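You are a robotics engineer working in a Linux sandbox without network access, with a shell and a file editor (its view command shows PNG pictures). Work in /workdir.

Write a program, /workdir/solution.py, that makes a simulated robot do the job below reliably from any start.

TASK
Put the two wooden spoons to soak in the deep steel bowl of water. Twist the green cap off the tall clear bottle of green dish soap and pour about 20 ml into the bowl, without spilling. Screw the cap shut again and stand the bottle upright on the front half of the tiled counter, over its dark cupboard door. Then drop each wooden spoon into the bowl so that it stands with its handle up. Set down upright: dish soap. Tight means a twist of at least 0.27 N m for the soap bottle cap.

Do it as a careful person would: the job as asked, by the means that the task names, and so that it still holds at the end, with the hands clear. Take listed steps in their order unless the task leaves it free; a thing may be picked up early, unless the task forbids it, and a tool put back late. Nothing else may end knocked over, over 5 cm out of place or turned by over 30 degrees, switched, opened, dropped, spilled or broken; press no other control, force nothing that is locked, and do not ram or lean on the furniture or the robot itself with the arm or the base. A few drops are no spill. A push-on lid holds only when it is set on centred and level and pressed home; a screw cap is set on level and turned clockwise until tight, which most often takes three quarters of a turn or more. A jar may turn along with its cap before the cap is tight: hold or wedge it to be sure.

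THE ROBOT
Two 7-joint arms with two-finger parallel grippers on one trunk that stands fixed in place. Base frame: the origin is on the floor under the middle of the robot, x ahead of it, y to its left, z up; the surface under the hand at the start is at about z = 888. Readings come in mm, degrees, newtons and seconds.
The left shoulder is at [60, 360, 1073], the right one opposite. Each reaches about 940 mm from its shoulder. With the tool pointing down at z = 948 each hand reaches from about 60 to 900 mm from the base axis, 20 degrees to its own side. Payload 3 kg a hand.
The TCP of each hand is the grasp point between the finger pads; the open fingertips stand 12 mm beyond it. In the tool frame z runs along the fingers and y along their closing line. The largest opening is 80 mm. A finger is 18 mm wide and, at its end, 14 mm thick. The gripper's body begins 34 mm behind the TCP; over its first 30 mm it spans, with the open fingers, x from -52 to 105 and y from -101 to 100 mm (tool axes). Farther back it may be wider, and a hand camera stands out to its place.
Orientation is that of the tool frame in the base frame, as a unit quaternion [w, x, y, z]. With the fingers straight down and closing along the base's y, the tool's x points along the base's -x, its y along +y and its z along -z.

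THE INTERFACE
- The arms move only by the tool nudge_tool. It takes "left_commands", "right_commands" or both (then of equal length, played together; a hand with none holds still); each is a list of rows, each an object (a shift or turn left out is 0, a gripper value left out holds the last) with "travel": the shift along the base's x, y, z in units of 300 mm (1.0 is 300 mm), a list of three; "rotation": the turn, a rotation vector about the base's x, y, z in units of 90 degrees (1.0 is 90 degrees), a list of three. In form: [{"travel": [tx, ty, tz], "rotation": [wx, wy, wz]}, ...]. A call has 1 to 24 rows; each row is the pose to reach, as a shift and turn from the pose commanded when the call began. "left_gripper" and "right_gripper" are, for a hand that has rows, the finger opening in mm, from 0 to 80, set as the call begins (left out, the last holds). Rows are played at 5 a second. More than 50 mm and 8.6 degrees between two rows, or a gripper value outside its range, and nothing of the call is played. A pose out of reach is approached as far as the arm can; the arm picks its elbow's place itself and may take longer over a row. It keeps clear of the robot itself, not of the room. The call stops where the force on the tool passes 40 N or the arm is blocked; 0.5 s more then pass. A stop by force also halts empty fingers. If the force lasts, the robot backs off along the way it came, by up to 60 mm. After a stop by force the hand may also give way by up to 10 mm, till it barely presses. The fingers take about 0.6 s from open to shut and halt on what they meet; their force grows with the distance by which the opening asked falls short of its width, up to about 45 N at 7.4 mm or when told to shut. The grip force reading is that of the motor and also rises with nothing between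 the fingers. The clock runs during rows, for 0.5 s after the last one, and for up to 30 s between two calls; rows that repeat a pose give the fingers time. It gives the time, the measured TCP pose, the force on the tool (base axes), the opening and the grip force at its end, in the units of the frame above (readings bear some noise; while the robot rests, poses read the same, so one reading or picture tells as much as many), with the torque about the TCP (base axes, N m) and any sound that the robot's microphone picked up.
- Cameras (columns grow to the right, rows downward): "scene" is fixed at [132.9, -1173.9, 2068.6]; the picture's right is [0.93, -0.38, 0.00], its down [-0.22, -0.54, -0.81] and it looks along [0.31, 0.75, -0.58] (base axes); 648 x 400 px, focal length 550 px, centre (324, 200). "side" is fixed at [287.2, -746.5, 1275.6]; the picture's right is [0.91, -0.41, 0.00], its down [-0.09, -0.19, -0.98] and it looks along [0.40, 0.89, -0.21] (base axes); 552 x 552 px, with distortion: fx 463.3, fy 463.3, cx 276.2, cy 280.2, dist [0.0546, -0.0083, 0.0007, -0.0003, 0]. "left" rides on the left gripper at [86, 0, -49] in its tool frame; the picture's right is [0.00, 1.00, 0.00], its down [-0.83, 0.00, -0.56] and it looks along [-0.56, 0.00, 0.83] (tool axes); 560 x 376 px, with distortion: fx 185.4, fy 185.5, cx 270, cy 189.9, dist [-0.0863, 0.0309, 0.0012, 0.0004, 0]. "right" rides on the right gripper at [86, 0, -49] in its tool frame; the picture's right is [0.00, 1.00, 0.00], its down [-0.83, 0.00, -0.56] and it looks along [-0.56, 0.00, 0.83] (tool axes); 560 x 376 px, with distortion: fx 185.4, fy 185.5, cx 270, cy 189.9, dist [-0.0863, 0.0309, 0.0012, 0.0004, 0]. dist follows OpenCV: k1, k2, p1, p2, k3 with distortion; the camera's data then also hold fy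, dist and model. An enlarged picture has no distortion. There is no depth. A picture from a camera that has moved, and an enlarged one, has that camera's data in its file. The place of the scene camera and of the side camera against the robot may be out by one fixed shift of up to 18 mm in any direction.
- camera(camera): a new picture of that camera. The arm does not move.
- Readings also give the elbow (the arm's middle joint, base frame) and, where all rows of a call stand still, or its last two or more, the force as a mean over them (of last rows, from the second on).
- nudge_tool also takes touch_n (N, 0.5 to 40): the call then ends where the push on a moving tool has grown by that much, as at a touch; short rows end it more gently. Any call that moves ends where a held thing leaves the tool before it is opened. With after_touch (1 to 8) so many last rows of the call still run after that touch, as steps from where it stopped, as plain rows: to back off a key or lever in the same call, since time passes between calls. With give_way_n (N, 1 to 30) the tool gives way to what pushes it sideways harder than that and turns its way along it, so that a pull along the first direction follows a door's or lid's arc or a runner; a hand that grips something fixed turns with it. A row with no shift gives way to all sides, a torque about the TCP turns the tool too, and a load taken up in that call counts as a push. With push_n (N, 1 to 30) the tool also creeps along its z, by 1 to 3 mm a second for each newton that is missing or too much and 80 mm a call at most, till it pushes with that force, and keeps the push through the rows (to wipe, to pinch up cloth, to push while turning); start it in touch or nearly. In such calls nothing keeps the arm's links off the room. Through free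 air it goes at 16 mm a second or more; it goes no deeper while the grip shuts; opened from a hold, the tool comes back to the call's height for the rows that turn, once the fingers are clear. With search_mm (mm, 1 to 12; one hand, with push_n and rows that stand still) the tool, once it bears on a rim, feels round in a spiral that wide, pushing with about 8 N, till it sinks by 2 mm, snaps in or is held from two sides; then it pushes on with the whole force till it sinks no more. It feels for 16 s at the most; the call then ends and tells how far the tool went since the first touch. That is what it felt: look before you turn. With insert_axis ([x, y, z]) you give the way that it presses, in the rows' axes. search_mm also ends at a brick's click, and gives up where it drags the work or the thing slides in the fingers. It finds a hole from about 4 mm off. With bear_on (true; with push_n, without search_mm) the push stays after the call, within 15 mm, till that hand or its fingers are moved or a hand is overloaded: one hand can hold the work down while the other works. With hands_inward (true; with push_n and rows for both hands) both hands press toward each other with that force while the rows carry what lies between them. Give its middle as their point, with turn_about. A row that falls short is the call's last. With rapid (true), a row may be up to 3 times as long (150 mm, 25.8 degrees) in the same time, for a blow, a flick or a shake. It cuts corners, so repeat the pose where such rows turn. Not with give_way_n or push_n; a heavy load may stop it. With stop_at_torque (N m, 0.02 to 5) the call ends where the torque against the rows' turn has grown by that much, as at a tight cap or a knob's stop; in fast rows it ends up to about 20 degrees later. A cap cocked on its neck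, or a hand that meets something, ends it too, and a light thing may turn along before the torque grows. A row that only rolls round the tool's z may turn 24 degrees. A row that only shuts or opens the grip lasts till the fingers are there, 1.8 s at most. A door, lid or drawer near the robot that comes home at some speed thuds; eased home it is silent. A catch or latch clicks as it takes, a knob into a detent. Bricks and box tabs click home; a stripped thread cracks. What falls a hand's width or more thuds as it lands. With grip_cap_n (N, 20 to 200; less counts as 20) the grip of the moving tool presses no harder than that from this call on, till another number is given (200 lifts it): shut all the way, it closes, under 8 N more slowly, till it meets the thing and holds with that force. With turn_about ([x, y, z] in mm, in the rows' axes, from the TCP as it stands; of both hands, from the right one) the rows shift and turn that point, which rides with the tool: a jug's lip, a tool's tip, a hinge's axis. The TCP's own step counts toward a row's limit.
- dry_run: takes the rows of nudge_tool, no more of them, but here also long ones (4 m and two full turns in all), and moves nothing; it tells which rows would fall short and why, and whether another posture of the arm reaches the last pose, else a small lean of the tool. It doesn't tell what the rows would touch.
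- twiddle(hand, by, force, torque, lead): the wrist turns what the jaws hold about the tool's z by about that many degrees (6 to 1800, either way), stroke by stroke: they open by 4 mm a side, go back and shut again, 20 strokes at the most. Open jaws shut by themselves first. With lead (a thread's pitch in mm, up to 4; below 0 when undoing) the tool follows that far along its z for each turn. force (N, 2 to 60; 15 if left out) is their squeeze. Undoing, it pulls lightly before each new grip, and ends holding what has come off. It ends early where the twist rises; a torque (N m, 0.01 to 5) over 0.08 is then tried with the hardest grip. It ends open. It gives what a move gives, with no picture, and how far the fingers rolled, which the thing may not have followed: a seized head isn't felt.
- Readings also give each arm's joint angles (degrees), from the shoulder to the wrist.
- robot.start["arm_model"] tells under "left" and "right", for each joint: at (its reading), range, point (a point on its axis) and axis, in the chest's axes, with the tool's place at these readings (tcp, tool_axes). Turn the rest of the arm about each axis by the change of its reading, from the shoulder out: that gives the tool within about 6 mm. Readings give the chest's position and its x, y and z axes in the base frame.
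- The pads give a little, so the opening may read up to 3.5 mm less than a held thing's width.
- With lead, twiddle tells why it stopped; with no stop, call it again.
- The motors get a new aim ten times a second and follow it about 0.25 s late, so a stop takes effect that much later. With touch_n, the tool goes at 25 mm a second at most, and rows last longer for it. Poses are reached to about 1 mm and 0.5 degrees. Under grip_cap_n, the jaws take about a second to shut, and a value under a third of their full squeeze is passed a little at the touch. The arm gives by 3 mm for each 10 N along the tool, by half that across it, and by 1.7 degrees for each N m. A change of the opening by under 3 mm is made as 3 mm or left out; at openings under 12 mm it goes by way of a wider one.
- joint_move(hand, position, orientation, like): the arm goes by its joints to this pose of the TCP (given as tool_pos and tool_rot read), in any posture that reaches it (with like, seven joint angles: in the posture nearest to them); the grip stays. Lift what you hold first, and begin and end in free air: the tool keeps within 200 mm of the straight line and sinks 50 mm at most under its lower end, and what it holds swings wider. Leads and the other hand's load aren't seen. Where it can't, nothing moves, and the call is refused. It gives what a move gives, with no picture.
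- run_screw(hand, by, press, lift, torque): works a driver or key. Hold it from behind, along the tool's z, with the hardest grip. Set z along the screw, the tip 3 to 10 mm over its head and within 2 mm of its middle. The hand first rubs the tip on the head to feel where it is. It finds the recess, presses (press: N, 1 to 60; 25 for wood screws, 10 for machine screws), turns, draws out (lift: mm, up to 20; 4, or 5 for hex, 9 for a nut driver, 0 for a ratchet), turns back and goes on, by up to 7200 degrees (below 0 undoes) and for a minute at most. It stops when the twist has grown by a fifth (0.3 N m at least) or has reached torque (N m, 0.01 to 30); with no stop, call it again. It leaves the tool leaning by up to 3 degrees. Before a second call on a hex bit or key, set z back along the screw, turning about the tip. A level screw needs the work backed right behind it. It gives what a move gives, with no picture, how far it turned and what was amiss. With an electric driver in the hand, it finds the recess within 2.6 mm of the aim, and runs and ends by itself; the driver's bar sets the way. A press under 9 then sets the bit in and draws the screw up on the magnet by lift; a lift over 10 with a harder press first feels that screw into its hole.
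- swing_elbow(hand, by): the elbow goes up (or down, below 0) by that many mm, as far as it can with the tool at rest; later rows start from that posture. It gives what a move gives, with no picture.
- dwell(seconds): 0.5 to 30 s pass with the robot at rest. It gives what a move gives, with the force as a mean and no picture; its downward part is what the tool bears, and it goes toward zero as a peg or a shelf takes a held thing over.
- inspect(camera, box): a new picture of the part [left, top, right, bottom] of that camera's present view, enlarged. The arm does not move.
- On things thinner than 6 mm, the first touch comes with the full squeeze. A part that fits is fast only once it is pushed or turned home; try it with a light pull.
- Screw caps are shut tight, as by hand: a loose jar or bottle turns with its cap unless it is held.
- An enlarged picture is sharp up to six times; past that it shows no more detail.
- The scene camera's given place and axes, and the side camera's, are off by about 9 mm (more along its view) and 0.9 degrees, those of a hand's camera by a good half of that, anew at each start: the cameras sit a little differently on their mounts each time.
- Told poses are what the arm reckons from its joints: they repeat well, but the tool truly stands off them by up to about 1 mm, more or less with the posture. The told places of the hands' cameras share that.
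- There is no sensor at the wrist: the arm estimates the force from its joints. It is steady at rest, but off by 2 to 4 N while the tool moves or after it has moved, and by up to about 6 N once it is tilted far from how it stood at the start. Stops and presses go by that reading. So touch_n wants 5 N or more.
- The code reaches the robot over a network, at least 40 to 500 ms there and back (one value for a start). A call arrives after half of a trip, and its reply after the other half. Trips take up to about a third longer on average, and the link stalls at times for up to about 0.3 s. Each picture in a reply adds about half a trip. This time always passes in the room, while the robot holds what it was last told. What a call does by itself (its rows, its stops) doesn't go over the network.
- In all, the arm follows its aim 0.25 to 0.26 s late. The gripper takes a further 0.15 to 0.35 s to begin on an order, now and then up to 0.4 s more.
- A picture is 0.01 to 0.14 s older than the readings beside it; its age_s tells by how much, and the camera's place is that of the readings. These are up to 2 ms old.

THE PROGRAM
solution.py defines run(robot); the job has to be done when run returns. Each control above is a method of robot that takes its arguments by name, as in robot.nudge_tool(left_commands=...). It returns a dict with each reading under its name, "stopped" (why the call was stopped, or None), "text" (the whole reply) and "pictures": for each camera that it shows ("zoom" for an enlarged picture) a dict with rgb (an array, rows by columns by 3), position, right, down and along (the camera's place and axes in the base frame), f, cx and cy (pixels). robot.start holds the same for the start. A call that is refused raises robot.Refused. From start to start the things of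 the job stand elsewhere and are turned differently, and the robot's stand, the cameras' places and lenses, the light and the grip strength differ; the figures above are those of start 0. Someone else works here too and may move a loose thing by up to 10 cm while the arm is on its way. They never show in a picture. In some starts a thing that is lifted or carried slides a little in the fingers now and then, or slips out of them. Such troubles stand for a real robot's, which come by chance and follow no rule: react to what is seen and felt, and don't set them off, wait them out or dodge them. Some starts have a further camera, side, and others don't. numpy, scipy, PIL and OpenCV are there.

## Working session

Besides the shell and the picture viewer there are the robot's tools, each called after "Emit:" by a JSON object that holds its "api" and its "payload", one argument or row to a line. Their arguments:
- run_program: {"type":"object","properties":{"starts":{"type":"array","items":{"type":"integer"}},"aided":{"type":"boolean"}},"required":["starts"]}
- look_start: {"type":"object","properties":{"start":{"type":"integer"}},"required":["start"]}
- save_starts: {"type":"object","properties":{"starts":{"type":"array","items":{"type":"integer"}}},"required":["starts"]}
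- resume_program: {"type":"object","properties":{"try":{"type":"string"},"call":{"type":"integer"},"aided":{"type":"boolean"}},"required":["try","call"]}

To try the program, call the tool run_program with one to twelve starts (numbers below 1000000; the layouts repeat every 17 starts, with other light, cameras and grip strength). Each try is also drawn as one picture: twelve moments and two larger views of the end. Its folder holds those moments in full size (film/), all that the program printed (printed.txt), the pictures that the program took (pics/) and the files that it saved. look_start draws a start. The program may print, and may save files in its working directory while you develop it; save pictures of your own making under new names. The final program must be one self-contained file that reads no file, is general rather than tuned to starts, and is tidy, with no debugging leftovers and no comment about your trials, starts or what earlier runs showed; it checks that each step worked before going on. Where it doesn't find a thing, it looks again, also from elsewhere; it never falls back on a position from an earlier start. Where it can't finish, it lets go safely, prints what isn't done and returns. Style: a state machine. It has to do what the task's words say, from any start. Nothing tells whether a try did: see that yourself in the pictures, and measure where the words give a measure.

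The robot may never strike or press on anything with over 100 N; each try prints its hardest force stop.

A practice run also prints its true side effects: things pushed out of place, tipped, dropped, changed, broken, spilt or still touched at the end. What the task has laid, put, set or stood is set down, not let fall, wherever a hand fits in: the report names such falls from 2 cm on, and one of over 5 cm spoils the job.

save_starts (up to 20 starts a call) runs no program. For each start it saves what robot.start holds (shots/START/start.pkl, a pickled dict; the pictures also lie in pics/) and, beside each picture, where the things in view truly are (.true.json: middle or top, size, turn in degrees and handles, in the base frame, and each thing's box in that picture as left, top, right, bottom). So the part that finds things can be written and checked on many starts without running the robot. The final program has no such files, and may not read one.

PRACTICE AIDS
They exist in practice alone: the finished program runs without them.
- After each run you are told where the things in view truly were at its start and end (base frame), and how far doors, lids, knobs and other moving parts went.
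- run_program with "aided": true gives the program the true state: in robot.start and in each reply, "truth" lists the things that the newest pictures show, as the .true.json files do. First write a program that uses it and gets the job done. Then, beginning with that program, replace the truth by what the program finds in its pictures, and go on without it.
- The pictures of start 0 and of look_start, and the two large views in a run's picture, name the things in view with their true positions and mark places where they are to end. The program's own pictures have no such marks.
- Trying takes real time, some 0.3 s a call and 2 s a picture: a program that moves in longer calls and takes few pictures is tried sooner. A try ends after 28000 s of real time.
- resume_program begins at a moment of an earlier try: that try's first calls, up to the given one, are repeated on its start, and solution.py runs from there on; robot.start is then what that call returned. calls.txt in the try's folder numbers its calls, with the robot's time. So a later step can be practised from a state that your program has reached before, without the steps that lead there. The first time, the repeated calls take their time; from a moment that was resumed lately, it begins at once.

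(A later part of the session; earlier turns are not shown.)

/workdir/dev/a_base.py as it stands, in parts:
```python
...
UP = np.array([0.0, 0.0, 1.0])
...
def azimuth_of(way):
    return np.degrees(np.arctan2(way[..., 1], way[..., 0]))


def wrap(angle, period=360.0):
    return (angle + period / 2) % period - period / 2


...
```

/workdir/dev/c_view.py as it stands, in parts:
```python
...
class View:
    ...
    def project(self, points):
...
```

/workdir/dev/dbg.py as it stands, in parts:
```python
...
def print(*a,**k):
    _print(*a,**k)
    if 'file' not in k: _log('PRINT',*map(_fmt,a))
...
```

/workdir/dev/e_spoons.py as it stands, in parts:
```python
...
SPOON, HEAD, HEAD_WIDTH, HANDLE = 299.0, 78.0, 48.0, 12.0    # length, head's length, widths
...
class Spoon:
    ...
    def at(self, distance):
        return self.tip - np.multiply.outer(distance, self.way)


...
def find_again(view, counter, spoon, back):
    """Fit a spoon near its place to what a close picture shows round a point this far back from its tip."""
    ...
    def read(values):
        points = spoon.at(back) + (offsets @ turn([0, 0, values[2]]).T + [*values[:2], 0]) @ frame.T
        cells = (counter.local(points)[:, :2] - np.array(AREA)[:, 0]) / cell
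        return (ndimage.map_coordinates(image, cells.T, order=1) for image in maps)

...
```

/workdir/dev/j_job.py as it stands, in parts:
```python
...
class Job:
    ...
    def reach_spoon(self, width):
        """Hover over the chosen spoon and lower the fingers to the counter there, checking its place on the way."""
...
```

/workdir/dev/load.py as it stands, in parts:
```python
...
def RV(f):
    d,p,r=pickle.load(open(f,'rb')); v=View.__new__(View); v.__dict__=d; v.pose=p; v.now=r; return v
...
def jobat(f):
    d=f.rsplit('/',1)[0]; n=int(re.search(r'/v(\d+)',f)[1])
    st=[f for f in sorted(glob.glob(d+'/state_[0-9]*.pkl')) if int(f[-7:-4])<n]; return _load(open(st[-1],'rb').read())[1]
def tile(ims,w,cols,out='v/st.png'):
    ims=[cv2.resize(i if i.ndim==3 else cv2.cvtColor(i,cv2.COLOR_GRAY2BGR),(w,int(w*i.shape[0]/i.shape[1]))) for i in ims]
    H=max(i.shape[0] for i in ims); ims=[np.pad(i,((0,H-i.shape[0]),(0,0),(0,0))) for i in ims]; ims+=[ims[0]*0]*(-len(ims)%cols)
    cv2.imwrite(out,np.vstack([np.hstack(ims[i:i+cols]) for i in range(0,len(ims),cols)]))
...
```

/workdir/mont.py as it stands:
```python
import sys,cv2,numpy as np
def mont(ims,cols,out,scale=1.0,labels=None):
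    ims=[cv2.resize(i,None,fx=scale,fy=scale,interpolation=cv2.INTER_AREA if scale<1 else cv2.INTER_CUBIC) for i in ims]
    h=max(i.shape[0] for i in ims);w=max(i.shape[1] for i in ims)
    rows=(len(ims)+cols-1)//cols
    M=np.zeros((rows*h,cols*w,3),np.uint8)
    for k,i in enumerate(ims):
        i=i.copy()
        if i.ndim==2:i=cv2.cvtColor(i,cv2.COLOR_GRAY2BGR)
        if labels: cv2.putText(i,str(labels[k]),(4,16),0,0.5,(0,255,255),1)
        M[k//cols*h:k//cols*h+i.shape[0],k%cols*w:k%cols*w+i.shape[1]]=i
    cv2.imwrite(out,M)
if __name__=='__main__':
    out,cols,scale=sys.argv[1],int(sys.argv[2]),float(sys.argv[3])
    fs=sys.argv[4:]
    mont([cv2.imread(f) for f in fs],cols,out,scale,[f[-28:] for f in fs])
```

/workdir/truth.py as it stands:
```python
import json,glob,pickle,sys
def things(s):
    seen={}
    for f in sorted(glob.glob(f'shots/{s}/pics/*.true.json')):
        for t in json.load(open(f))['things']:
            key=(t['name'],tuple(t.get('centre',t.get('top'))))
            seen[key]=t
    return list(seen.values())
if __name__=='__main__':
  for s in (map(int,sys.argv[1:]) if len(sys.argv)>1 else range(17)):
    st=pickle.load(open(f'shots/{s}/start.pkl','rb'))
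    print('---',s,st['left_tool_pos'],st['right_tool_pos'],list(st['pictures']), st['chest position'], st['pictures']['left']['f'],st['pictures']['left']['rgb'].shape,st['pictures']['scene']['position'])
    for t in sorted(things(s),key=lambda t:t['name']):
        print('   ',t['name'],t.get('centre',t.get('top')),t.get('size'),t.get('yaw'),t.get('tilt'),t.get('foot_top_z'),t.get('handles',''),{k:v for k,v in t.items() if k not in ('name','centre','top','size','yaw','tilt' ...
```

```bash
cd /workdir && cat dev/i_ways.py; cat dev/dbg.py; cat dev/load.py; cat resume.sh lg.sh build.sh
```

```text
# ---------------------------------------------------------------- the ways with a spoon

HOVER = 110.0                        # a spoon is looked at from this far over its grip
BALANCE = 135.0                      # its middle of mass lies this far behind its tip
HANDY = np.array([450.0, -250.0])    # where the right hand has the most ways of taking it
OPEN_COUNTER = (-40.0, -120.0)       # in the counter's frame


def skimming(rake):
    """The TCP's height with the fingertips just clear of the counter."""
    return 1.5 + 12 * np.cos(np.radians(rake)) + 9 * abs(np.sin(np.radians(rake)))


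def spoon_balls(tip, way):
    """Balls that lie within a spoon, from its tip and direction."""
    distances, radii = np.array([22.0, 55, 100, 140, 180, 220, 260, 292]), [8, 8, 0, 0, 0, 0, 0, 0]
    centres = tip[..., None, :] - distances[:, None] * way[..., None, :]
    return vector(*np.moveaxis(centres, -1, 0), radii)


def spoon_pose(ways, tip, way):
    """The poses in which the spoon, held as noted in the ways, has this tip and direction."""
    yaw = azimuth_of(way) + 90 * (1 - ways["flip"])
    pitch = np.degrees(np.arcsin(way[..., 2] / norm(way)))
    return carrying(ways["tip"], tip, yaw, ways["flip"] * (ways["rake"] + pitch))


def aim_at(ways, name, poses):
    """Note the poses under name, once for each way round to their yaw."""
    ways.note(**{name: poses})
    ways.turn_to(ways[name][:, 3])
    ways.note(**{name: pose_at(ways[name][:, :3], ways["yaw"], ways[name][:, 4])})


def grip_ways(planner, hand, spoon, backs, rakes):
    """A hand takes a spoon by the handle: back from the tip, raked toward the head, its camera to either end."""
    ways = planner.ways(hand)
    ways.branch(back=backs, flip=(1, -1), rake=rakes)
    ways.keep(ways["flip"] * ways["rake"] < 16)
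    cos, sin, flip = np.cos(np.radians(ways["rake"])), np.sin(np.radians(ways["rake"])), ways["flip"]
    way = vector(-flip * cos, 0, sin)
    over = skimming(ways["rake"]) - HANDLE / 2
    tip = over[:, None] * vector(flip * sin, 0, cos) + ways["back"][:, None] * way
    ways.note(tip=tip, load=spoon_balls(tip, way), kind=np.arange(len(ways)))
    route(ways, moved(spoon_pose(ways, spoon.tip, spoon.way), HOVER * UP))
    ways.best_of_each("kind")
    ways.go("grip", moved(ways["pose"], -HOVER * UP))
    return ways


def soak_ways(planner, hand, spoon, bowl, steep):
    """A spoon is taken near the end of its handle and goes head first into the bowl, to lean on the rim.

    It stands steeper, and stays so, on the high side of a tilted bowl: steep allows no other.
    """
    ways = grip_ways(planner, hand, spoon, (205, 230, 250, 270), (-15, 0, 12, 22))
    ways.go("lifted", moved(ways["pose"], 60 * UP))
    ways.go("raised", moved(ways["pose"], 130 * UP))
    ways.branch(side=np.arange(0, 360, 15), gap=(20, 50))
    rise = heading(ways["side"]) @ bowl.axes[2]
    ways.keep((rise >= 0.4 * rise.max(initial=0) - 0.02) | (not steep))
    out = heading(ways["side"]) @ bowl.axes.T
    tip, rim = bowl.bottom - 12 * out, bowl.centre + (RIM_RADIUS - ways["gap"][:, None]) * out
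    crowding = sum(np.clip(1 - prism_distance(planner.counter.local(bowl.centre + radius * out), planner.things[name]) / room, 0, 1)
                   for name, radius, room in (("standing spoons", 90, 50), ("flat spoons", 150, 170)))
    ways.note(flaw=crowding / 2 + 2 * (0.15 - out[:, 2]) + ways["gap"] / 120)
    aim_at(ways, "soak", spoon_pose(ways, tip, tip - rim))
    ways.go("above", moved(ways["soak"], (BOWL_DEPTH + 50) * UP), load="load")
    ways.go("soak", ways["soak"], load="load", spare=("basin", "bowl", "standing spoons"))
    ways.go("clear", moved(ways["soak"], -70 * axes_of(ways["soak"])[..., 2]))
    ways.note(worth=-ways["flaw"] - abs(ways["rake"]) / 100 - ways["back"] / 250)
    ways.rank(ways["worth"], 1)
    return ways


def lying_places(planner, tried):
    """Tips and directions with which a spoon would lie flat on free counter, unlike those tried."""
    counter = planner.counter
    x, y, yaw = choices((-95, -40, 20, 80), (-70, -115, -160, -240, -330), np.arange(0, 360, 30))
    ways = heading(yaw + counter.yaw)
    tips = counter.place(x, y, HANDLE / 2) + ways * SPOON / 2
    local = counter.local(spoon_balls(tips, ways)[..., :3])
    free = (inside(local[..., 0], local[..., 1], TILES, 8) & ~inside(local[..., 0], local[..., 1], SINK, -15)).all(1)
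    free &= prism_distance(local, np.concatenate(list(planner.things.values()))).min(1) > 45
    for spoon in tried:
        free &= norm(tips - spoon.tip) + norm(tips - SPOON * ways - spoon.at(SPOON)) > 110
    return tips[free], ways[free]


def shift_ways(planner, hand, spoon, tried):
    """A spoon is taken anywhere along its handle and laid nearer: carried if the grip is firm, else drawn along."""
    ways = grip_ways(planner, hand, spoon, (100, 135, 180, 230, 270), (-45, -30, -15, 0, 15, 30, 45))
    ways.note(lift=np.where(abs(ways["back"] - BALANCE) * (abs(ways["rake"]) - 15) < 1100, 55, 8))
    ways.note(ease=ways["lift"] / 200 - abs(ways["rake"]) / 150 - abs(ways["back"] - BALANCE) / 700)
    ways.rank(ways["ease"], 14)
    ways.go("lifted", moved(ways["pose"], ways["lift"][:, None] * UP))
    ways.branch(draw=(0, 120, 240))
    inward = spoon.way * np.sign(spoon.way @ (planner.counter.place(*OPEN_COUNTER) - spoon.at(SPOON / 2)))
    ways.go("drawn", moved(ways["pose"], np.outer(ways["draw"], inward)), load="load")
    tips, directions = lying_places(planner, tried)
    ways.branch(index=np.arange(len(tips)))
    aim_at(ways, "put", spoon_pose(ways, tips[ways["index"]], directions[ways["index"]]))
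    ways.go("brought", moved(ways["put"], ways["lift"][:, None] * UP), load="load")
    ways.go("put", ways["put"])
    ways.go("clear", moved(ways["put"], 90 * UP))
    handles = (tips - 230 * directions)[ways["index"], :2]
    ways.note(worth=ways["ease"] + 2 * np.minimum(ways["merit"], 0.5) - norm(handles - HANDY) / 300
              - abs(ways["put"][:, 3] - ways["grip"][:, 3]) / 600)
    ways.rank(ways["worth"], 1)
    return ways


def nudge_ways(planner, hand, spoon):
    """The shut fingers go behind a spoon's handle and draw it sideways, toward open counter."""
    ways, push = planner.ways(hand), np.cross(UP, spoon.way)
    push *= np.sign(push @ (planner.counter.place(*OPEN_COUNTER) - spoon.at(SPOON / 2)))
    ways.branch(back=(110, 150, 180, 205, 230, 280), flip=(1, -1), rake=(0, 12, 22, 40), twist=(-25, 0, 25))
    ways.note(kind=np.arange(len(ways)))
    point = at_height(spoon.at(ways["back"]) - 24 * push, TOP + 1 + skimming(ways["rake"]))
    yaw = azimuth_of(push) + 90 * (1 + ways["flip"]) + ways["twist"]
    route(ways, pose_at(point + HOVER * UP, yaw, ways["flip"] * ways["rake"]))
    ways.best_of_each("kind")
    ways.go("grip", moved(ways["pose"], -HOVER * UP))
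    ways.go("drawn", moved(ways["pose"], 100 * push))
    ways.go("clear", moved(ways["pose"], 90 * UP))
    ways.note(worth=ways["back"] / 400 - abs(ways["twist"]) / 200)
    ways.rank(ways["worth"], 1)
    return ways


def plan_step(planner, bowl, spoon, others, standing, tried):
    """The best way to get on with a spoon, with the state that takes it, the hand and the spoon; or None."""
    planner.put_spoons("flat spoons", others)
    planner.put_spoons("standing spoons", standing)
    for state, least, find in (("soak_spoon", 0.25, lambda hand: soak_ways(planner, hand, spoon, bowl, len(tried) < 2)),
                               ("shift_spoon", 0.0, lambda hand: shift_ways(planner, hand, spoon, [spoon, *tried])),
                               ("soak_spoon", 0.0, lambda hand: soak_ways(planner, hand, spoon, bowl, False)),
                               ("nudge_spoon", 0.0, lambda hand: nudge_ways(planner, hand, spoon))):
        steps = [dict(ways.first(), state=state, hand=ways.hand, spoon=spoon) for ways in map(find, HANDS)
                 if len(ways) and ways["merit"][0] > least]
        if steps:
            return max(steps, key=lambda step: step["merit"] + step["worth"])
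    return None


def plan_spoons(planner, bowl, spoons, standing, tried):
    """The next step: with the nearer spoon, unless its handle, standing in the bowl, would bar the way to the other."""
    near, *others = sorted(spoons, key=lambda spoon: spoon.at(SPOON / 2)[0])
    step = plan_step(planner, bowl, near, others, standing, tried)
    if others and (step is None or step["state"] == "soak_spoon"):
        later = step and plan_step(planner, bowl, others[0], [], [leaning_spoon(bowl, step["side"], -30)], tried)
        if not later or later["merit"] < 0.2:
            first = plan_step(planner, bowl, others[0], [near], standing, tried)
            if first and (not later or first["merit"] > later["merit"] + 0.1):
                step = first
    if step is None:
        raise Trouble("no hand can get at a spoon")
    return step


import pickle,time,sys,json,types
np.set_printoptions(precision=1,suppress=True,linewidth=200)
def _log(*a):
    with open('log.txt','a') as f: print(*a,file=f)
_print=print
def print(*a,**k):
    _print(*a,**k)
    if 'file' not in k: _log('PRINT',*map(_fmt,a))
def _fmt(x):
    if isinstance(x,(tuple,list)): return '('+', '.join(_fmt(y) for y in x)+')'
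    if isinstance(x,(float,np.floating)): return '%.2f'%x
    if isinstance(x,Spoon): return 'Spoon%s az %.0f p %.0f m %.2f'%(x.at(149.5),azimuth_of(x.way),np.degrees(np.arcsin(-x.way[2])),x.match)
    if isinstance(x,Bowl): return 'Bowl%s%s'%(x.centre,turn_of(x.axes)[:2])
    if isinstance(x,Counter): return 'Counter%s %.1f'%(x.origin,x.yaw)
    if isinstance(x,dict): return ' '.join(f'{k}={_fmt(x[k])}' for k in ('state','hand','spoon','merit','back','flip','rake','side','gap','lift','draw','put') if k in x)
    return str(x)
class _P(pickle.Pickler):
    def reducer_override(s,o):
        if type(o).__name__ in ('Job','Rig','Eyes','View','Planner','Arm','Counter','Bowl','Spoon','Label'):
            d=dict(o.__dict__); d.pop('robot',None)
            if 'rgb' in d: d['rgb']=None
            for k in ('now','start'):
                if k in d: d[k]={a:b for a,b in d[k].items() if a!='pictures'}
            return (types.SimpleNamespace,(),dict(d,_cls=type(o).__name__))
        return NotImplemented
def _save(job,name,f):
    with open(f,'wb') as h: _P(h).dump((name,job))
def _revive(o,seen):
    if id(o) in seen: return seen[id(o)]
    if isinstance(o,types.SimpleNamespace):
        c=globals()[o._cls]; r=seen[id(o)]=c.__new__(c); r.__dict__={k:_revive(v,seen) for k,v in o.__dict__.items()}; return r
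    if isinstance(o,dict): return {k:_revive(v,seen) for k,v in o.items()}
    if isinstance(o,(list,tuple)): return type(o)(_revive(v,seen) for v in o)
    return o
def _load(data,robot=None):
    name,job=_revive(pickle.loads(data),{})
    if robot: job.rig.robot,job.rig.now=robot,robot.start
    return name,job
def _hook():
    n=[0,0]; last={}; call=Rig.call; view=Eyes.view
    def call2(self,name,**a):
        n[0]+=1; r=call(self,name,**a)
        if name not in ('camera','inspect'):
            h=a.get('hand') or ('left' if 'left_commands' in a else 'right')
            txt=' | '.join(l for l in r['text'].split('\n') if not l.startswith(('left_','right_','chest','clock')))
            _log(n[0],'t%.0f'%r['clock'],name[:5],h[0],{k:v for k,v in a.items() if 'commands' not in k and k!='hand'} or '',self.pose(h),'F',np.array(r[h+'_ft_force']),'w',r[h+'_grip_width'],'q',np.round(r[h+'_joint angles']).astype(int).tolist(),txt if r['stopped'] or name=='twiddle' or len(txt)>75 else '')
        if 'truth' in r:
            cur={}
            for t in r['truth']:
                if 'centre' in t and any(w in t['name'] for w in ('soap bottle','spoon','bowl')):
                    key=t['name'][-6:].strip(); v=([int(c) for c in t['centre']],int(t.get('yaw') or 0),int(t.get('tilt') or 0))
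                    cur.setdefault(key,[]).append(v)
            ch=[(k,v) for k,vs in cur.items() for v in vs if v not in last.get(k,[])]
            last.update(cur)
            if ch: _log('   truth',*ch)
        return r
    def view2(self,hand,pic):
        v=view(self,hand,pic); f=sys._getframe(2)
        while f.f_code.co_name.startswith('<'): f=f.f_back
        name='v%03d_%s_%s'%(n[0],hand[0],f.f_code.co_name); pickle.dump((v.__dict__,self.rig.pose(hand),{k:x for k,x in self.rig.now.items() if k not in('pictures','arm_model')}),open(name+'.pkl','wb')); _log(n[0],name)
        return v
    Rig.call=call2; Eyes.view=view2
    def wrapf(name):
        f=globals()[name]
        def g(*a,**k):
            t=time.time(); r=f(*a,**k); _log('   ',name,_fmt(r),'%.1fs'%(time.time()-t)); return r
        globals()[name]=g
    for name in list(globals()):
        if name.startswith(('find_','plan_')) and name!='plan_step': wrapf(name)
    fo=Label.follow
    def follow(self,*a):
        t=time.time(); r=fo(self,*a); _log('    label',_fmt((self.slide,self.pivot,r)),'%.1fs'%(time.time()-t)); return r
    Label.follow=follow
    def wraps(name):
        f=getattr(Job,name)
        def g(self,*a,**k):
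            _log('=====',name,n[0])
            _save(self,name,'state_%03d.pkl'%n[0])
            return f(self,*a,**k)
        setattr(Job,name,g)
    for name in list(REMEDIES)[1:]:
        if hasattr(Job,name): wraps(name)
if 'NOHOOK' not in globals(): _hook()
import sys; sys.path.insert(0,'.'); sys.path.insert(0,'dev')
import glob as _g
for _f in sorted(_g.glob('dev/[a-z]_*.py')): exec(compile(open(_f).read(),_f,'exec'))
NOHOOK=1; exec(open('dev/dbg.py').read())
from truth import things
from mont import mont
def L(d,n): return pickle.load(open(f'runs/{d}/{n}.pkl','rb'))
def poseof(r,h):
    b=Rig.__new__(Rig); b.now=r; return b.tool(h)
_m={}
def mountof(d,h):
    import os
    f=f'runs/{d}/{h}_mount.pkl'
    if not os.path.exists(f):
        (a,r),(o,_)=L(d,h+'_f0'),L(d,h+'_f80'); pickle.dump(find_mount(View(a),View(o),poseof(r,h))[0],open(f,'wb'))
    return pickle.load(open(f,'rb'))
def LV(d,n,h):
    p,r=L(d,n); f,r2=L(d,h+'_full'); t=tile_colour(View(f,poseof(r2,h)[1]@mountof(d,h)),counterof(d)); return View(p,poseof(r,h)[1]@mountof(d,h),t)
def counterof(d):
    o,yaw=L(d,'counter'); return Counter(o[0],o[1],yaw)
def u8(a,k,o=128): return np.clip(o+a*k,0,255).astype(np.uint8)[::-1,::-1].copy()
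def RV(f):
    d,p,r=pickle.load(open(f,'rb')); v=View.__new__(View); v.__dict__=d; v.pose=p; v.now=r; return v
import glob,re
def jobat(f):
    d=f.rsplit('/',1)[0]; n=int(re.search(r'/v(\d+)',f)[1])
    st=[f for f in sorted(glob.glob(d+'/state_[0-9]*.pkl')) if int(f[-7:-4])<n]; return _load(open(st[-1],'rb').read())[1]
def tile(ims,w,cols,out='v/st.png'):
    ims=[cv2.resize(i if i.ndim==3 else cv2.cvtColor(i,cv2.COLOR_GRAY2BGR),(w,int(w*i.shape[0]/i.shape[1]))) for i in ims]
    H=max(i.shape[0] for i in ims); ims=[np.pad(i,((0,H-i.shape[0]),(0,0),(0,0))) for i in ims]; ims+=[ims[0]*0]*(-len(ims)%cols)
    cv2.imwrite(out,np.vstack([np.hstack(ims[i:i+cols]) for i in range(0,len(ims),cols)]))
def G1(p): return sorted(glob.glob('runs/'+p+'*'))[0]
# sh resume.sh runs/DIR/state_NNN.pkl [extra.py]: builds a solution that goes on from a saved job state
cd /workdir; python3 - $1 $2 <<'P'
import sys,base64,zlib
d=base64.b64encode(zlib.compress(open(sys.argv[1],'rb').read())).decode()
open('/tmp/res.py','w').write(f'''
import base64,zlib
_D=zlib.decompress(base64.b64decode("{d}"))
def run(robot):
    state,job=_load(_D,robot); job.work_through(state)
'''+(open(sys.argv[2]).read() if len(sys.argv)>2 else ''))
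P
sh build.sh /tmp/res.py
# compact log: sh lg.sh RUN [from-pattern]
cd /workdir; sed -e 's/ q \[[^]]*\]//' -e 's/[a-z]* joints allow[^|]*|//' -e 's/the force on the tool changed by as much.*/TOUCH/' -e 's/  */ /g' runs/$1*/log.txt | grep -v '^[0-9]* v[0-9]' | sed -n "/${2:-.}/,\$p" | cut -c1-${3:-200}
cd /workdir; if [ "$1" = final ]; then cat dev/[a-z]_*.py > solution.py; else cat dev/[a-z]_*.py dev/dbg.py $1 > solution.py; fi; python3 -c "import ast;ast.parse(open('solution.py').read())"; wc -l solution.py
```

```bash
cd /workdir && sed -n 1,300p dev/j_job.py
```

```text
# ---------------------------------------------------------------- the job

DOSE, SHORTFALL = 20.0, 2.5          # the soap to pour, and by how much it may fall short
CAP_WIDTH, WAIST_WIDTH, PITCH = 30.4, 38.6, 3.3
CAP_YAW = -45.0                      # the left hand's yaw over the bottle
GOAL = ((-95.0, 95.0), (-105.0, 125.0))    # where the bottle's axis stands well over the cupboard door
DIP, KEPT = 110.0, 26.0              # the bottle's tilt in a dip, and the soap that stays in it at that tilt
FLOW, FLOW_PER_ROW = 0.06, 0.14      # the rest decays by this in the dip itself, and for each row that it is held
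VIEWPOINTS = np.array([(0, 0, 0), (45, 45, 0), (-35, -45, 25), (40, -40, 30)], float)    # shifts for a new look

# After trouble in a state: the state that tries again, and the one that follows when patience has run out.
PATIENCE = 4
REMEDIES = {
    "get_bearings": ("get_bearings", "report"),
    "survey": ("survey", "park_hands"),
    "place_bottle": ("free_hands", "free_hands"),
    "hold_bottle": ("free_hands", "free_hands"),
    "open_bottle": ("open_bottle", "free_hands"),
    "gauge_soap": ("gauge_soap", "close_bottle"),
    "pour": ("bring_back", "bring_back"),
    "bring_back": ("bring_back", "free_hands"),
    "close_bottle": ("open_bottle", "free_hands"),
    "stand_bottle": ("free_hands", "free_hands"),
    "choose_spoon": ("survey", "park_hands"),
    "soak_spoon": ("free_hands", "free_hands"),
    "shift_spoon": ("free_hands", "free_hands"),
    "nudge_spoon": ("free_hands", "free_hands"),
    "free_hands": ("free_hands", "report"),
    "park_hands": ("report", "report"),
}


class Job:
    """Each state is a method that returns the name of the next one, or raises Trouble."""

    def __init__(self, robot):
        self.start, self.rig = robot.start, Rig(robot)
        self.eyes = Eyes(self.rig)
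        self.troubles, self.given_up = dict.fromkeys(REMEDIES, 0), False
        self.counter = self.planner = self.bowl = self.foot = None
        self.work = self.hold = self.label = self.neck = self.gauge = self.step = None
        self.way_back = {}    # for a hand that holds something: poses that lead to where it can set it down
        self.full = self.left = self.expected = None
        self.dips, self.steeper, self.shut = 0, 0.0, True
        self.spoons, self.standing, self.tried = [], [], []
        self.steps = 0

    def work_through(self, state):
        while state:
            try:
                state = getattr(self, state)()
            except (Trouble, self.rig.robot.Refused) as trouble:
                print(f"{state.replace('_', ' ')}: {trouble}")
                self.troubles[state] += 1
                worn_out = self.troubles[state] > PATIENCE
                self.given_up |= worn_out
                state = REMEDIES[state][worn_out]

    def poured(self):
        return self.full - self.left if self.dips else 0.0

    def dosed(self):
        return self.poured() > DOSE - SHORTFALL

    def bottle_stands(self):
        return self.foot is not None and inside(*self.counter.local(self.foot)[:2], GOAL)

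    # ------------------------------------------------------------ moving and looking about

    def travel(self, hand, pose, ignore=()):
        ways = self.planner.ways(hand)
        route(ways, pose, ignore=ignore)
        if not len(ways):
            raise Trouble(f"no free way for the {hand} hand")
        way = ways.first()
        self.rig.reach(hand, way["up"], way["over"], way["end"])

    def lower_first(self):
        return sorted(HANDS, key=lambda hand: self.rig.pose(hand)[2])

    def park(self):
        x = min(330, self.counter.origin[0] - 130)
        for hand in self.lower_first():
            self.travel(hand, pose_at([x, 400 if hand == "left" else -450, 1300]))

    def viewpoint(self, *states):
        """A shift that differs after each trouble in these states."""
        return VIEWPOINTS[sum(self.troubles[state] for state in states) % len(VIEWPOINTS)]

    def lookout(self, hand):
        shift = self.viewpoint("get_bearings", "survey", "choose_spoon")
        return pose_at(self.counter.place(-60, -90 if hand == "left" else -400, 350) + shift)

    def look_over(self, hand, *areas):
        """Enlarged pictures of parts of the counter."""
        return [self.eyes.zoom(hand, self.counter.place(*choices(*area))) for area in areas]

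    def sink_view(self):
        return self.eyes.zoom("right", corners(self.counter.place(*np.mean(SINK, 1), 70), [160, 180, 70]))

    def note_bowl(self, bowl):
        self.bowl = bowl
        self.planner.put("bowl", (bowl.centre + 15 * UP, 100, RIM_RADIUS + 5))

    def note_bottle(self, foot):
        self.foot = foot
        self.planner.put("bottle", (foot + 215 * UP, 215, 40), (foot + 280 * UP, 70, 22))

    def rest_of_way_back(self, hand):
        way = self.way_back[hand]
        return way[np.argmin(norm(np.array(way)[:, :3] - self.rig.pose(hand)[:3])):]

    def let_go(self, hand, width, back):
        """Open the fingers and draw them back along their length."""
        self.way_back.pop(hand, None)
        self.rig.grip(hand, width)
        self.rig.shift(hand, -back * self.rig.tool(hand)[1][:, 2], step=15)

    def get_bearings(self):
        if self.troubles["get_bearings"]:
            self.rig.move("right", pose_at([480, -250, 1330] + 2 * self.viewpoint("get_bearings")))
        counter, match = find_counter(self.eyes.whole("right"))
        if match < 0.6:
            raise Trouble("the counter is not to be seen")
        self.counter, self.planner = counter, Planner(self.rig, self.start, counter)
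        for hand in ("right", "left"):
            self.travel(hand, self.lookout(hand))
            if not self.eyes.calibrate(hand):
                raise Trouble(f"the {hand} camera does not show its fingers")
        counter, match = find_counter(self.eyes.whole("right"))
        if match > 0.6:
            self.counter = self.planner.counter = counter
        return "survey"

    def survey(self):
        """See where everything is now, and go on with the first step that is not done."""
        for hand in self.lower_first():
            self.travel(hand, self.lookout(hand))
        views = [self.eyes.whole(hand) for hand in HANDS]
        for hand, view in zip(HANDS, views):
            view.tiles = self.eyes.tiles[hand] = tile_colour(view, self.counter)
        foot = find_foot(views, self.counter.origin, 220)
        if foot is None:
            raise Trouble("the soap bottle is not to be seen standing")
        self.note_bottle(foot)
        view = self.sink_view()
        bowl, match = find_bowl(view, self.counter)
        if match < 0.4:
            raise Trouble("the bowl is not to be seen")
        self.note_bowl(bowl)
        self.standing, self.spoons = find_standing(view, bowl), []
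        if len(self.standing) < 2:
            views = self.look_over("left", ((-150, 130), (-260, 170)), ((100, 415), (-340, 130)))
            views += self.look_over("right", ((-150, 60), (-645, -160)), ((50, 415), (-645, -120)))
            self.spoons = find_spoons(views, self.counter, 2 - len(self.standing))
        self.planner.put_spoons("flat spoons", self.spoons)
        self.planner.put_spoons("standing spoons", self.standing)
        if not self.dosed():
            self.work = plan_work(self.planner, self.bowl, self.spoons)
            return "place_bottle"
        if not self.bottle_stands():
            return "stand_bottle"
        return "choose_spoon" if len(self.standing) < 2 else "park_hands"

    # ------------------------------------------------------------ the shut bottle

    def look_at_cap(self, yaw=CAP_YAW):
        """Hover over the cap, following it if it has been moved, and note where the bottle stands."""
        for _ in range(4):
            self.travel("left", pose_at(self.foot + (CAP_GRIP + 75) * UP, yaw), ignore=("bottle",))
            view = self.eyes.zoom("left", corners(self.foot + CAP_GRIP * UP, [34, 34, 10]))
            foot, match = find_cap(view, self.foot, 20)
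            if match > 0.6 and norm(foot - self.foot) < 12:
                self.note_bottle(foot)
                return view
            if match <= 0.6:
                foot, match = find_cap(self.eyes.whole("left"), self.foot, 130)
            if match < 0.25:
                break
            self.note_bottle(foot)
        raise Trouble("the cap is not to be seen")

    def look_at_bottle(self):
        """Note where the bottle stands. Returns the azimuth that its label faces away from."""
        top = self.look_at_cap()
        yaw, match = find_yaw(self.eyes.zoom("left", corners(self.foot + 10 * UP, [58, 58, 10])), self.foot)
        if match < 0.4:
            raise Trouble("the bottle's foot is not to be seen")
        return find_front(top, self.foot, yaw)

    def cap_in_place(self):
        """Whether the left hand, where it is, sees the cap as last noted."""
        foot, match = find_cap(self.eyes.zoom("left", corners(self.foot + CAP_GRIP * UP, [34, 34, 10])), self.foot, 20)
        return match > 0.35 and norm(foot - self.foot) < 6

    def holds_cap(self):
        return "left" in self.way_back and abs(self.rig.width("left") - CAP_WIDTH) < 2.5

    def take_cap(self):
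        rig, pose = self.rig, pose_at(self.foot + CAP_GRIP * UP, self.rig.pose("left")[3])
        rig.reach("left", moved(pose, 30 * UP), left_gripper=70.0, step=15)
        if not rig.move("left", pose, touch_n=8) and self.cap_in_place():
            rig.grip("left", 0)
            self.way_back["left"] = [moved(pose, 28 * UP), pose]
        if not self.holds_cap():
            self.let_go("left", 70, 70)
            raise Trouble("the fingers missed the cap")

    def carry_bottle(self, place, twist):
        """Lift the shut bottle by its cap, and set it down at a place, turned by twist."""
        rig, ways = self.rig, carry_ways(self.planner, self.foot, place, twist)
        if not len(ways):
            raise Trouble("the left hand can't carry the bottle")
        way = ways.first()
        if abs(way["grip"][3] - rig.pose("left")[3]) > 3:
            self.look_at_cap(way["grip"][3])
        self.take_cap()
        start = rig.pose("left")
        path = np.linspace(self.foot, place, 12)
        spoons = [spoon.at(np.linspace(0, SPOON, 30)) for spoon in self.spoons]
        lift = 28 if spoons and spatial.distance.cdist(path, np.concatenate(spoons)).min() < 70 else 12
        end = pose_at(place + CAP_GRIP * UP, start[3] + twist)
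        rig.reach("left", moved(start, lift * UP), step=8)
        rig.reach("left", moved(end, lift * UP), step=15, swing=7)
        rig.move("left", moved(end, -1 * UP), step=3, touch_n=6)
        self.note_bottle(place)
        self.let_go("left", 70, 70)

    def place_bottle(self):
        place, azimuth = self.work
        for _ in range(5):
            twist = wrap(azimuth - self.look_at_bottle())
            if norm(self.foot - place) < 10 and abs(twist) < 5:
                self.work = (self.foot, azimuth - twist)
                return "hold_bottle"
            self.carry_bottle(place, twist)
        raise Trouble("the bottle does not stay where it is put")

    def grip_waist(self):
        if abs(self.rig.grip("right", 0) - WAIST_WIDTH) > 3:
            raise Trouble("the fingers missed the bottle's waist")
        self.way_back["right"] = [self.hold]

    def hold_bottle(self):
        rig, (place, azimuth) = self.rig, self.work
        ways = self.planner.ways("right")
        hold_ways(ways, place[None], [azimuth])
        if not len(ways):
            raise Trouble("the right hand can't reach the bottle")
        way = ways.first()
        self.hold, self.label = way["hold"], None
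        rig.reach("right", way["high"], right_gripper=80.0)
        for name in ("before", "hold"):
            rig.reach("right", way[name], step=20)
            if not self.cap_in_place():
                raise Trouble("the bottle has been moved")
        self.grip_waist()
        return "open_bottle"

    def stand_bottle(self):
        places = free_places(self.counter, self.spoons)[0]
        if not len(places):
            raise Trouble("there is no room for the bottle over the cupboard door")
        self.look_at_cap()
        self.carry_bottle(places[np.argmin(norm(places - self.work[0]))], 0.0)
        self.look_at_cap()
        return "survey"

    # ------------------------------------------------------------ the open bottle

    def label_view(self):
        point, axes = self.rig.tool("right")
        return self.eyes.zoom("right", point + Label.points(8.0, 8.0).reshape(-1, 3) @ axes.T), (point, axes)

    def unscrew(self):
        """Take the gripped cap off. The first time, note where the right hand has the neck and the label."""
        rig, self.shut = self.rig, False
        for _ in range(3):
            if "come off" in rig.call("twiddle", hand="left", by=-720, force=45, torque=1.0, lead=-PITCH)["text"]:
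                seat, (point, axes) = rig.pose("left"), rig.tool("right")
                if self.label is None:
                    self.neck = pose_at((at_height(seat, TOP + CAP_GRIP + PITCH) - point) @ axes, seat[3])
                    self.label = Label(*self.label_view())
                if not rig.shift("left", 20 * UP, touch_n=9):
                    return
                rig.move("left", seat)
        self.let_go("left", 70, 70)
        raise Trouble("the cap does not come off")

    def open_bottle(self):
        rig = self.rig
        if not self.holds_cap():
            self.look_at_cap()
            self.take_cap()
            self.unscrew()
        ways = gauge_ways(self.planner, *self.work, ignore=("bottle",))
        if not len(ways):
            raise Trouble("the left hand can't get to where it sees the soap")
```

```bash
cd /workdir && sed -n 300,520p dev/j_job.py
```

```text
            raise Trouble("the left hand can't get to where it sees the soap")
        self.gauge = way = ways.first()
        self.way_back["left"] = [way["above"], way["aside"], way["gauge"], pose_at(at_height(way["gauge"], TOP + 12), way["yaw"])]
        rig.reach("left", way["above"], way["aside"], way["gauge"], step=30)
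        if not self.holds_cap():
            raise Trouble("the cap is not in the hand")
        return "close_bottle" if self.dosed() else "gauge_soap"

    def read_level(self):
        """The soap in the standing bottle: as first seen if that is what was expected, else by several looks."""
        (foot, azimuth), volumes = self.work, []
        for rise in (0, 20, 40):
            self.rig.reach("left", moved(self.gauge["gauge"], (rise + 15 * self.troubles["gauge_soap"]) * UP))
            self.rig.wait(1.5)
            volume, misfit = find_soap(self.eyes.zoom("left", corners(foot + 12 * UP, [52, 52, 22])), foot, azimuth)
            if misfit < 1.0:
                if self.expected is not None and abs(volume - self.expected) < 2:
                    return volume
                volumes.append(volume)
        if not volumes:
            raise Trouble("the soap's level can't be read")
        return float(np.median(volumes))

    def gauge_soap(self):
        before, self.left = self.left, self.read_level()
        if not self.dips:
            self.full = self.left
        elif before - self.left < 0.3 * (before - self.expected):
            self.steeper += 3
        self.given_up |= self.dips > 6 and not self.dosed()
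        return "close_bottle" if self.dosed() or self.given_up else "pour"

    def gripped(self, pose, most=20.0):
        """The right hand's pose that holds the bottle as this pose would if it had not slipped."""
        return carrying(self.label.slide * [1, 0, 1], pose[:3], pose[3], pose[4] - np.clip(self.label.pivot, -most, most))

    def bring(self, *poses, step=30):
        """Carry the open bottle through the poses, and make up for any slip at the last."""
        for _ in range(3):
            self.rig.reach("right", *map(self.gripped, poses), step=step, swing=6)
            if abs(self.rig.width("right") - WAIST_WIDTH) > 15:
                raise Trouble("the bottle is not in the hand")
            poses, pivot = poses[-1:], self.label.pivot
            self.label.follow(*self.label_view())
            if abs(self.label.pivot - pivot) < 0.5:
                return

    def pour(self):
        """Dip the bottle's mouth over the bowl, for as long as the missing soap takes to run out."""
        rig, ways = self.rig, self.planner.ways("right")
        pour_ways(ways, self.bowl)
        ways.rank(-abs(ways["aim"] - 90) / 100, 1)
        if not len(ways):
            raise Trouble("the bottle can't be brought over the bowl")
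        way = ways.first()
        self.way_back["right"] = [way["near"], way["away"], way["lifted"], self.hold]
        rig.reach("right", *map(self.gripped, (way["lifted"], way["away"], way["near"])), step=30, swing=6)
        bowl, match = find_bowl(self.sink_view(), self.counter)
        if match > 0.45 and norm((bowl.centre - self.bowl.centre)[:2]) > 25:
            way["lip"] = way["lip"] + at_height(bowl.centre - self.bowl.centre, 0)
            self.note_bowl(bowl)
        ready, level, tipped = (pour_pose(way["lip"] + rise * UP, way["yaw"], tilt)
                                for rise, tilt in ((40, 80), (0, 92), (0, DIP + self.steeper)))
        self.bring(ready)
        loose = max(self.left - KEPT, 1.0)
        decay = -np.log(max(1 - (DOSE - self.poured()) / loose, 0.25))
        rows = max(int((decay - FLOW) / FLOW_PER_ROW + 0.3), 0)
        self.expected = self.left - loose * (1 - np.exp(-FLOW - FLOW_PER_ROW * rows))
        self.dips += 1
        rig.reach("right", *map(self.gripped, [level, *[tipped] * (1 + rows), level, ready]), step=30, swing=6.2 + self.steeper / 3)
        return "bring_back"

    def bring_back(self):
        """Set the open bottle down where it stood, and grip it anew if it has slipped."""
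        rig = self.rig
        self.bring(*self.rest_of_way_back("right")[:-1], moved(self.hold, 25 * UP))
        rig.move("right", self.gripped(moved(self.hold, -1 * UP), 6), touch_n=6, step=4)
        self.way_back["right"] = [self.hold]
        self.label.follow(*self.label_view())
        if abs(self.label.pivot) > 1.2 or norm(self.label.slide) > 1.8:
            rig.grip("right", 50)
            rig.reach("right", self.hold, step=3, swing=2)
            self.grip_waist()
            self.label.slide, self.label.pivot = np.zeros(3), 0.0
            self.label.follow(*self.label_view())
        return "gauge_soap"

    def seat_cap(self):
        """Lower the held cap onto the neck, trying round the expected place until it sinks to its thread."""
        rig, (point, axes) = self.rig, self.rig.tool("right")
        neck = point + axes @ (turn([0, -self.label.pivot, 0]) @ self.neck[:3] + self.label.slide * [1, 0, 1])
        yaw = rig.pose("left")[3]
        seat = pose_at(at_height(neck, TOP + CAP_GRIP + PITCH), yaw + wrap(self.neck[3] - yaw))
        for shift in (np.zeros(3), *RING[::12] * 3.3, *RING[3::6] * 6.2):
            rig.reach("left", moved(seat, shift + 16 * UP), step=15)
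            rig.move("left", moved(seat, shift - 4 * UP), touch_n=6, step=4)
            if -3 < rig.pose("left")[2] - seat[2] < 4:
                return
            rig.shift("left", (seat[2] + 16 - rig.pose("left")[2]) * UP, step=8)
        raise Trouble("the cap does not find the neck")

    def close_bottle(self):
        rig = self.rig
        rig.reach("left", self.gauge["aside"], self.gauge["above"], step=30)
        if not self.holds_cap():
            raise Trouble("the cap is not in the hand")
        self.seat_cap()
        reply = rig.call("twiddle", hand="left", by=720, force=45, torque=0.6, lead=PITCH)
        self.let_go("left", 70, 70)
        if "torque asked" not in reply["text"] or reply["fingers rolled"] < 150:
            raise Trouble("the cap did not run home")
        self.shut = True
        self.let_go("right", 80, 100)
        return "stand_bottle" if self.dosed() else "park_hands"

    # ------------------------------------------------------------ the spoons

    def choose_spoon(self):
        if not self.spoons:
            raise Trouble("a spoon is not to be seen")
        self.steps += 1
        if self.steps > 14:
            raise Trouble("the spoons don't get into the bowl")
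        self.park()
        self.step = plan_spoons(self.planner, self.bowl, self.spoons, self.standing, self.tried)
        return self.step["state"]

    def look_at_spoon(self, spoon, leeway):
        """The chosen spoon as the hand over it sees it, which has to be near where it was."""
        hand, back = self.step["hand"], self.step["back"]
        found = find_again(self.eyes.zoom(hand, corners(spoon.at(back), [100, 100, 0])), self.counter, spoon, back)
        if found.match < 0.33 or norm(found.at(back) - spoon.at(back)) > leeway:
            raise Trouble("the spoon is no longer where it lay")
        return found

    def reach_spoon(self, width):
        """Hover over the chosen spoon and lower the fingers to the counter there, checking its place on the way."""
        rig, step = self.rig, self.step
        hand, spoon, back = step["hand"], step["spoon"], step["back"]
        rig.reach(hand, step["up"], step["over"], step["end"], **{hand + "_gripper": width})
        found = self.look_at_spoon(spoon, 25)
        grip = moved(step["grip"], found.at(back) - spoon.at(back))
        grip[3] += wrap(azimuth_of(found.way) - azimuth_of(spoon.way))
        rig.reach(hand, moved(grip, 25 * UP), step=25)
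        rig.move(hand, grip, touch_n=8, step=5)
        if rig.pose(hand)[2] > grip[2] + 3:
            raise Trouble("the fingers met something above the counter")
        self.look_at_spoon(found, 12)
        return grip

    def check_spoon_held(self):
        if not 8 < self.rig.width(self.step["hand"]) < 17:
            raise Trouble("the spoon is not in the fingers")

    def take_spoon(self, *names):
        """Grip the chosen spoon, and carry it through the poses of these names."""
        rig, step, hand = self.rig, self.step, self.step["hand"]
        grip = self.reach_spoon(45.0)
        rig.grip(hand, 0)
        self.check_spoon_held()
        lifted = pose_at(at_height(grip, step["lifted"][2]), *grip[3:])
        self.way_back[hand] = [*(step[name] for name in reversed(names)), lifted, grip]
        rig.reach(hand, lifted, step=12)
        self.check_spoon_held()
        rig.reach(hand, *(step[name] for name in names), step=25, swing=7)
        self.check_spoon_held()

    def soak_spoon(self):
        rig, step, hand = self.rig, self.step, self.step["hand"]
        self.take_spoon("raised", "above")
        rig.reach(hand, moved(step["soak"], 30 * UP), step=15, touch_n=8)
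        rig.move(hand, step["soak"], touch_n=6, step=6)
        self.tried = []
        self.let_go(hand, 50, 70)
        return "survey"

    def shift_spoon(self):
        step, hand = self.step, self.step["hand"]
        self.tried.append(step["spoon"])
        self.take_spoon("drawn", "brought")
        self.rig.move(hand, step["put"], touch_n=6, step=8)
        self.let_go(hand, 40, 90)
        return "survey"

    def nudge_spoon(self):
        rig, step, hand = self.rig, self.step, self.step["hand"]
        start = self.reach_spoon(0.0)
        rig.reach(hand, moved(start, (step["drawn"] - step["grip"])[:3]), step=8)
        rig.reach(hand, step["clear"])
        return "survey"

    # ------------------------------------------------------------ letting go and ending

    def free_hands(self):
        """Set down what the hands hold, and draw them back."""
        rig = self.rig
        for hand in HANDS:
            if hand in self.way_back and rig.width(hand) > 5:
                *poses, last = self.rest_of_way_back(hand)
                rig.move(hand, *poses, step=20, swing=6)
                rig.move(hand, last, touch_n=6, step=8)
            if rig.pose(hand)[2] < TOP + 320:
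                self.let_go(hand, min(rig.width(hand) + 40, 80), 90)
        return "park_hands" if self.given_up else "survey"

    def park_hands(self):
        self.park()
        return "report"

    def report(self):
        undone = [step for step, done in (
            (f"pouring {DOSE:.0f} ml of soap", self.dosed()), ("screwing the cap shut", self.shut),
            ("standing the bottle over the cupboard door", self.bottle_stands()),
            ("standing both spoons in the bowl", len(self.standing) == 2)) if not done]
        print("Not done: " + "; ".join(undone) if undone else f"Done, with {self.poured():.0f} ml of soap.")


def run(robot):
    Job(robot).work_through("get_bearings")
```

```bash
cd /workdir && ls runs | tail -12 && ls runs/025_start0 | grep -i spoon | head -30; ls runs/025_start3 | grep -i spoon; sh lg.sh 025_start0 choose_spoon 170 | grep -v nudge | head -70
```

```text
017_start1
018_start1
019_start1
020_start1
021_start1
022_start1
023_start0
023_start2
025_start0
025_start3
025_start4
025_start6
v118_l_reach_spoon.pkl
v136_r_reach_spoon.pkl
v160_l_reach_spoon.pkl
v183_r_reach_spoon.pkl
v116_r_reach_spoon.pkl
v134_r_reach_spoon.pkl
v158_r_reach_spoon.pkl
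v182_r_reach_spoon.pkl
v203_r_reach_spoon.pkl
===== choose_spoon 113
 truth ('bottle', ([971, 278, 1008], 170, 0))
 find_again (Spoon[904.8 112.8 894. ] az -5 p -0 m 1.00, 0.79) 0.2s
 truth ('spoon', ([871, 76, 896], 26, 9))
 truth ('spoon', ([871, 76, 896], 26, 13))
===== survey 122
 find_foot [657.2 238.5 888. ] 0.1s
 find_bowl (Bowl[ 725.5 -184.5 909.7][ 7.1 -3.8], 0.80) 0.4s
 find_standing () 0.4s
 find_spoons (Spoon[515.3 27.6 894. ] az -92 p -0 m 0.75, Spoon[859.4 72.4 894. ] az 28 p -0 m 0.47) 1.6s
===== choose_spoon 132
 plan_spoons state=soak_spoon hand=right spoon=Spoon[515.3 27.6 894. ] az -92 p -0 m 0.75 merit=0.81 back=255 flip=-1 rake=22 side=45 gap=20 4.1s
===== soak_spoon 134
 find_again (Spoon[515.5 26.9 894. ] az -91 p -0 m 1.00, 0.86) 0.2s
 truth ('spoon', ([515, 32, 896], -91, 0))
 truth ('spoon', ([516, 31, 954], -91, 1))
 truth ('spoon', ([734, -113, 1103], -136, 62))
 truth ('spoon', ([778, -131, 1112], -142, 71))
 truth ('bottle', ([971, 278, 1008], 170, 0)) ('spoon', ([778, -132, 947], -141, 71))
 truth ('spoon', ([778, -131, 916], -142, 71))
 truth ('r bowl', ([736, -188, 835], -87, 9)) ('spoon', ([778, -139, 888], -142, 60))
 truth ('r bowl', ([735, -188, 835], -87, 9)) ('spoon', ([777, -139, 888], -142, 60))
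===== survey 146
 find_foot [657.2 238.5 888. ] 0.1s
 find_bowl (Bowl[ 727. -184.6 909.3][ 7.2 -3.6], 0.81) 0.4s
 find_standing (Spoon[ 637.1 -190.3 899.1] az 13 p 68 m 0.86) 0.6s
 find_spoons (Spoon[864.7 77.6 894. ] az 25 p -0 m 0.50) 1.4s
===== choose_spoon 155
 plan_spoons state=shift_spoon hand=left spoon=Spoon[864.7 77.6 894. ] az 25 p -0 m 0.50 merit=1.00 back=180 flip=-1 rake=30 lift=55 draw=120 put=[531. 3.6 902.9 270.2 -3
===== shift_spoon 157
 truth ('bottle', ([971, 278, 1008], 170, 0))
 find_again (Spoon[868.9 76.6 894. ] az 25 p -0 m 1.00, 0.76) 0.2s
 truth ('spoon', ([870, 77, 896], 25, 8))
 truth ('spoon', ([777, -139, 889], -142, 60)) ('spoon', ([871, 78, 949], 25, 8))
 truth ('spoon', ([531, 35, 951], 90, 8))
 truth ('spoon', ([532, 35, 896], 90, 8))
 truth ('spoon', ([531, 36, 896], 91, 13))
===== survey 168
PRINT survey: the right hand did not arrive (out of reach)
===== survey 169
PRINT survey: no free way for the left hand
===== survey 170
 find_foot [657.2 238.5 888. ] 0.1s
 find_bowl (Bowl[ 725.4 -185.7 909.6][ 7.5 -3.6], 0.80) 0.4s
 find_standing (Spoon[ 640.7 -213.1 895.2] az 10 p 66 m 0.91) 0.5s
 find_spoons (Spoon[532.1 37.1 894. ] az 90 p -0 m 0.77) 0.7s
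===== choose_spoon 179
 plan_spoons state=soak_spoon hand=right spoon=Spoon[532.1 37.1 894. ] az 90 p -0 m 0.77 merit=1.00 back=255 flip=1 rake=12 side=285 gap=20 3.6s
===== soak_spoon 181
 find_again (Spoon[533.9 37.1 894. ] az 90 p -0 m 1.00, 0.76) 0.2s
 truth ('spoon', ([535, 36, 896], 90, 12))
 truth ('spoon', ([777, -139, 889], -141, 60)) ('spoon', ([534, 37, 955], 90, 11))
 truth ('spoon', ([746, -253, 1091], 96, 57))
 truth ('spoon', ([745, -254, 1091], 96, 57))
 truth ('r bowl', ([747, -188, 835], -87, 9)) ('spoon', ([791, -130, 885], -142, 54)) ('spoon', ([744, -254, 925], 97, 57))
 truth ('spoon', ([802, -122, 895], -141, 61)) ('spoon', ([745, -254, 895], 97, 57))
 truth ('spoon', ([801, -123, 895], -142, 60)) ('spoon', ([751, -258, 889], 105, 55))
 truth ('spoon', ([794, -132, 886], -139, 59)) ('spoon', ([759, -244, 877], 118, 45))
===== survey 193
 truth ('spoon', ([794, -134, 885], -139, 59)) ('spoon', ([764, -241, 876], 121, 45))
 find_foot [657.2 238.5 888. ] 0.1s
 find_bowl (Bowl[ 751.2 -186.2 911.8][ 6.1 -1.1], 0.57) 0.3s
 find_standing (Spoon[ 676.6 -225.2 892.1] az 6 p 61 m 0.92, Spoon[ 759.5 -248.2 872.3] az 124 p 45 m 0.92) 0.4s
===== park_hands 198
PRINT Done, with 19 ml of soap.
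```

```bash
cd /workdir && cat > dev/t7.py <<'E'
exec(open('dev/load.py').read())
ims=[]
for f in sorted(glob.glob('runs/025*/v*reach_spoon.pkl')):
    v=RV(f); j=jobat(f); s=j.step; sp=s['spoon']
    r=find_again(v,j.counter,sp,s['back'])
    d=r.at(s['back'])-sp.at(s['back'])
    print(f,s['state'],s['back'],s['flip'],s['rake'],'along %.1f across %.1f yaw %.1f m %.2f'%(d@sp.way,d@np.cross(UP,sp.way),wrap(azimuth_of(r.way)-azimuth_of(sp.way)),r.match))
    im=v.rgb[...,::-1].copy()
    for p in v.project(r.at(np.linspace(0,SPOON,30))): cv2.circle(im,tuple(int(x) for x in p),3,(0,0,255),-1)
    ims.append(im)
tile(ims,400,3)
E
python3 dev/t7.py
```

```text
runs/025_start0/v118_l_reach_spoon.pkl nudge_spoon 280 -1 40 along 36.4 across 2.3 yaw -1.2 m 0.69
runs/025_start0/v136_r_reach_spoon.pkl soak_spoon 255 -1 22 along 1.1 across -1.3 yaw 0.9 m 0.81
runs/025_start0/v160_l_reach_spoon.pkl shift_spoon 180 -1 30 along -2.4 across -1.9 yaw -0.5 m 0.77
runs/025_start0/v183_r_reach_spoon.pkl soak_spoon 255 1 12 along -0.1 across -1.4 yaw -0.2 m 0.70
runs/025_start3/v116_r_reach_spoon.pkl soak_spoon 275 1 0 along -0.3 across 1.0 yaw -1.0 m 0.80
runs/025_start3/v134_r_reach_spoon.pkl soak_spoon 275 -1 12 along 3.2 across -0.8 yaw 0.6 m 0.75
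runs/025_start3/v158_r_reach_spoon.pkl soak_spoon 275 -1 12 along 4.4 across -0.7 yaw 0.6 m 0.76
runs/025_start3/v182_r_reach_spoon.pkl shift_spoon 275 1 15 along -1.3 across -1.5 yaw 1.0 m 0.89
runs/025_start3/v203_r_reach_spoon.pkl soak_spoon 275 1 0 along 1.6 across -1.5 yaw -0.1 m 0.79
runs/025_start4/v117_l_reach_spoon.pkl shift_spoon 230 1 0 along 1.2 across 5.5 yaw 2.4 m 0.67
runs/025_start4/v138_r_reach_spoon.pkl soak_spoon 275 -1 12 along 2.2 across 2.2 yaw 0.8 m 0.82
runs/025_start4/v161_l_reach_spoon.pkl shift_spoon 135 -1 45 along 9.5 across 4.8 yaw -0.9 m 0.72
runs/025_start6/v143_l_reach_spoon.pkl soak_spoon 275 1 0 along 0.3 across -2.4 yaw 0.3 m 0.63
runs/025_start6/v167_l_reach_spoon.pkl soak_spoon 275 1 0 along 0.8 across -2.0 yaw 0.3 m 0.63
```

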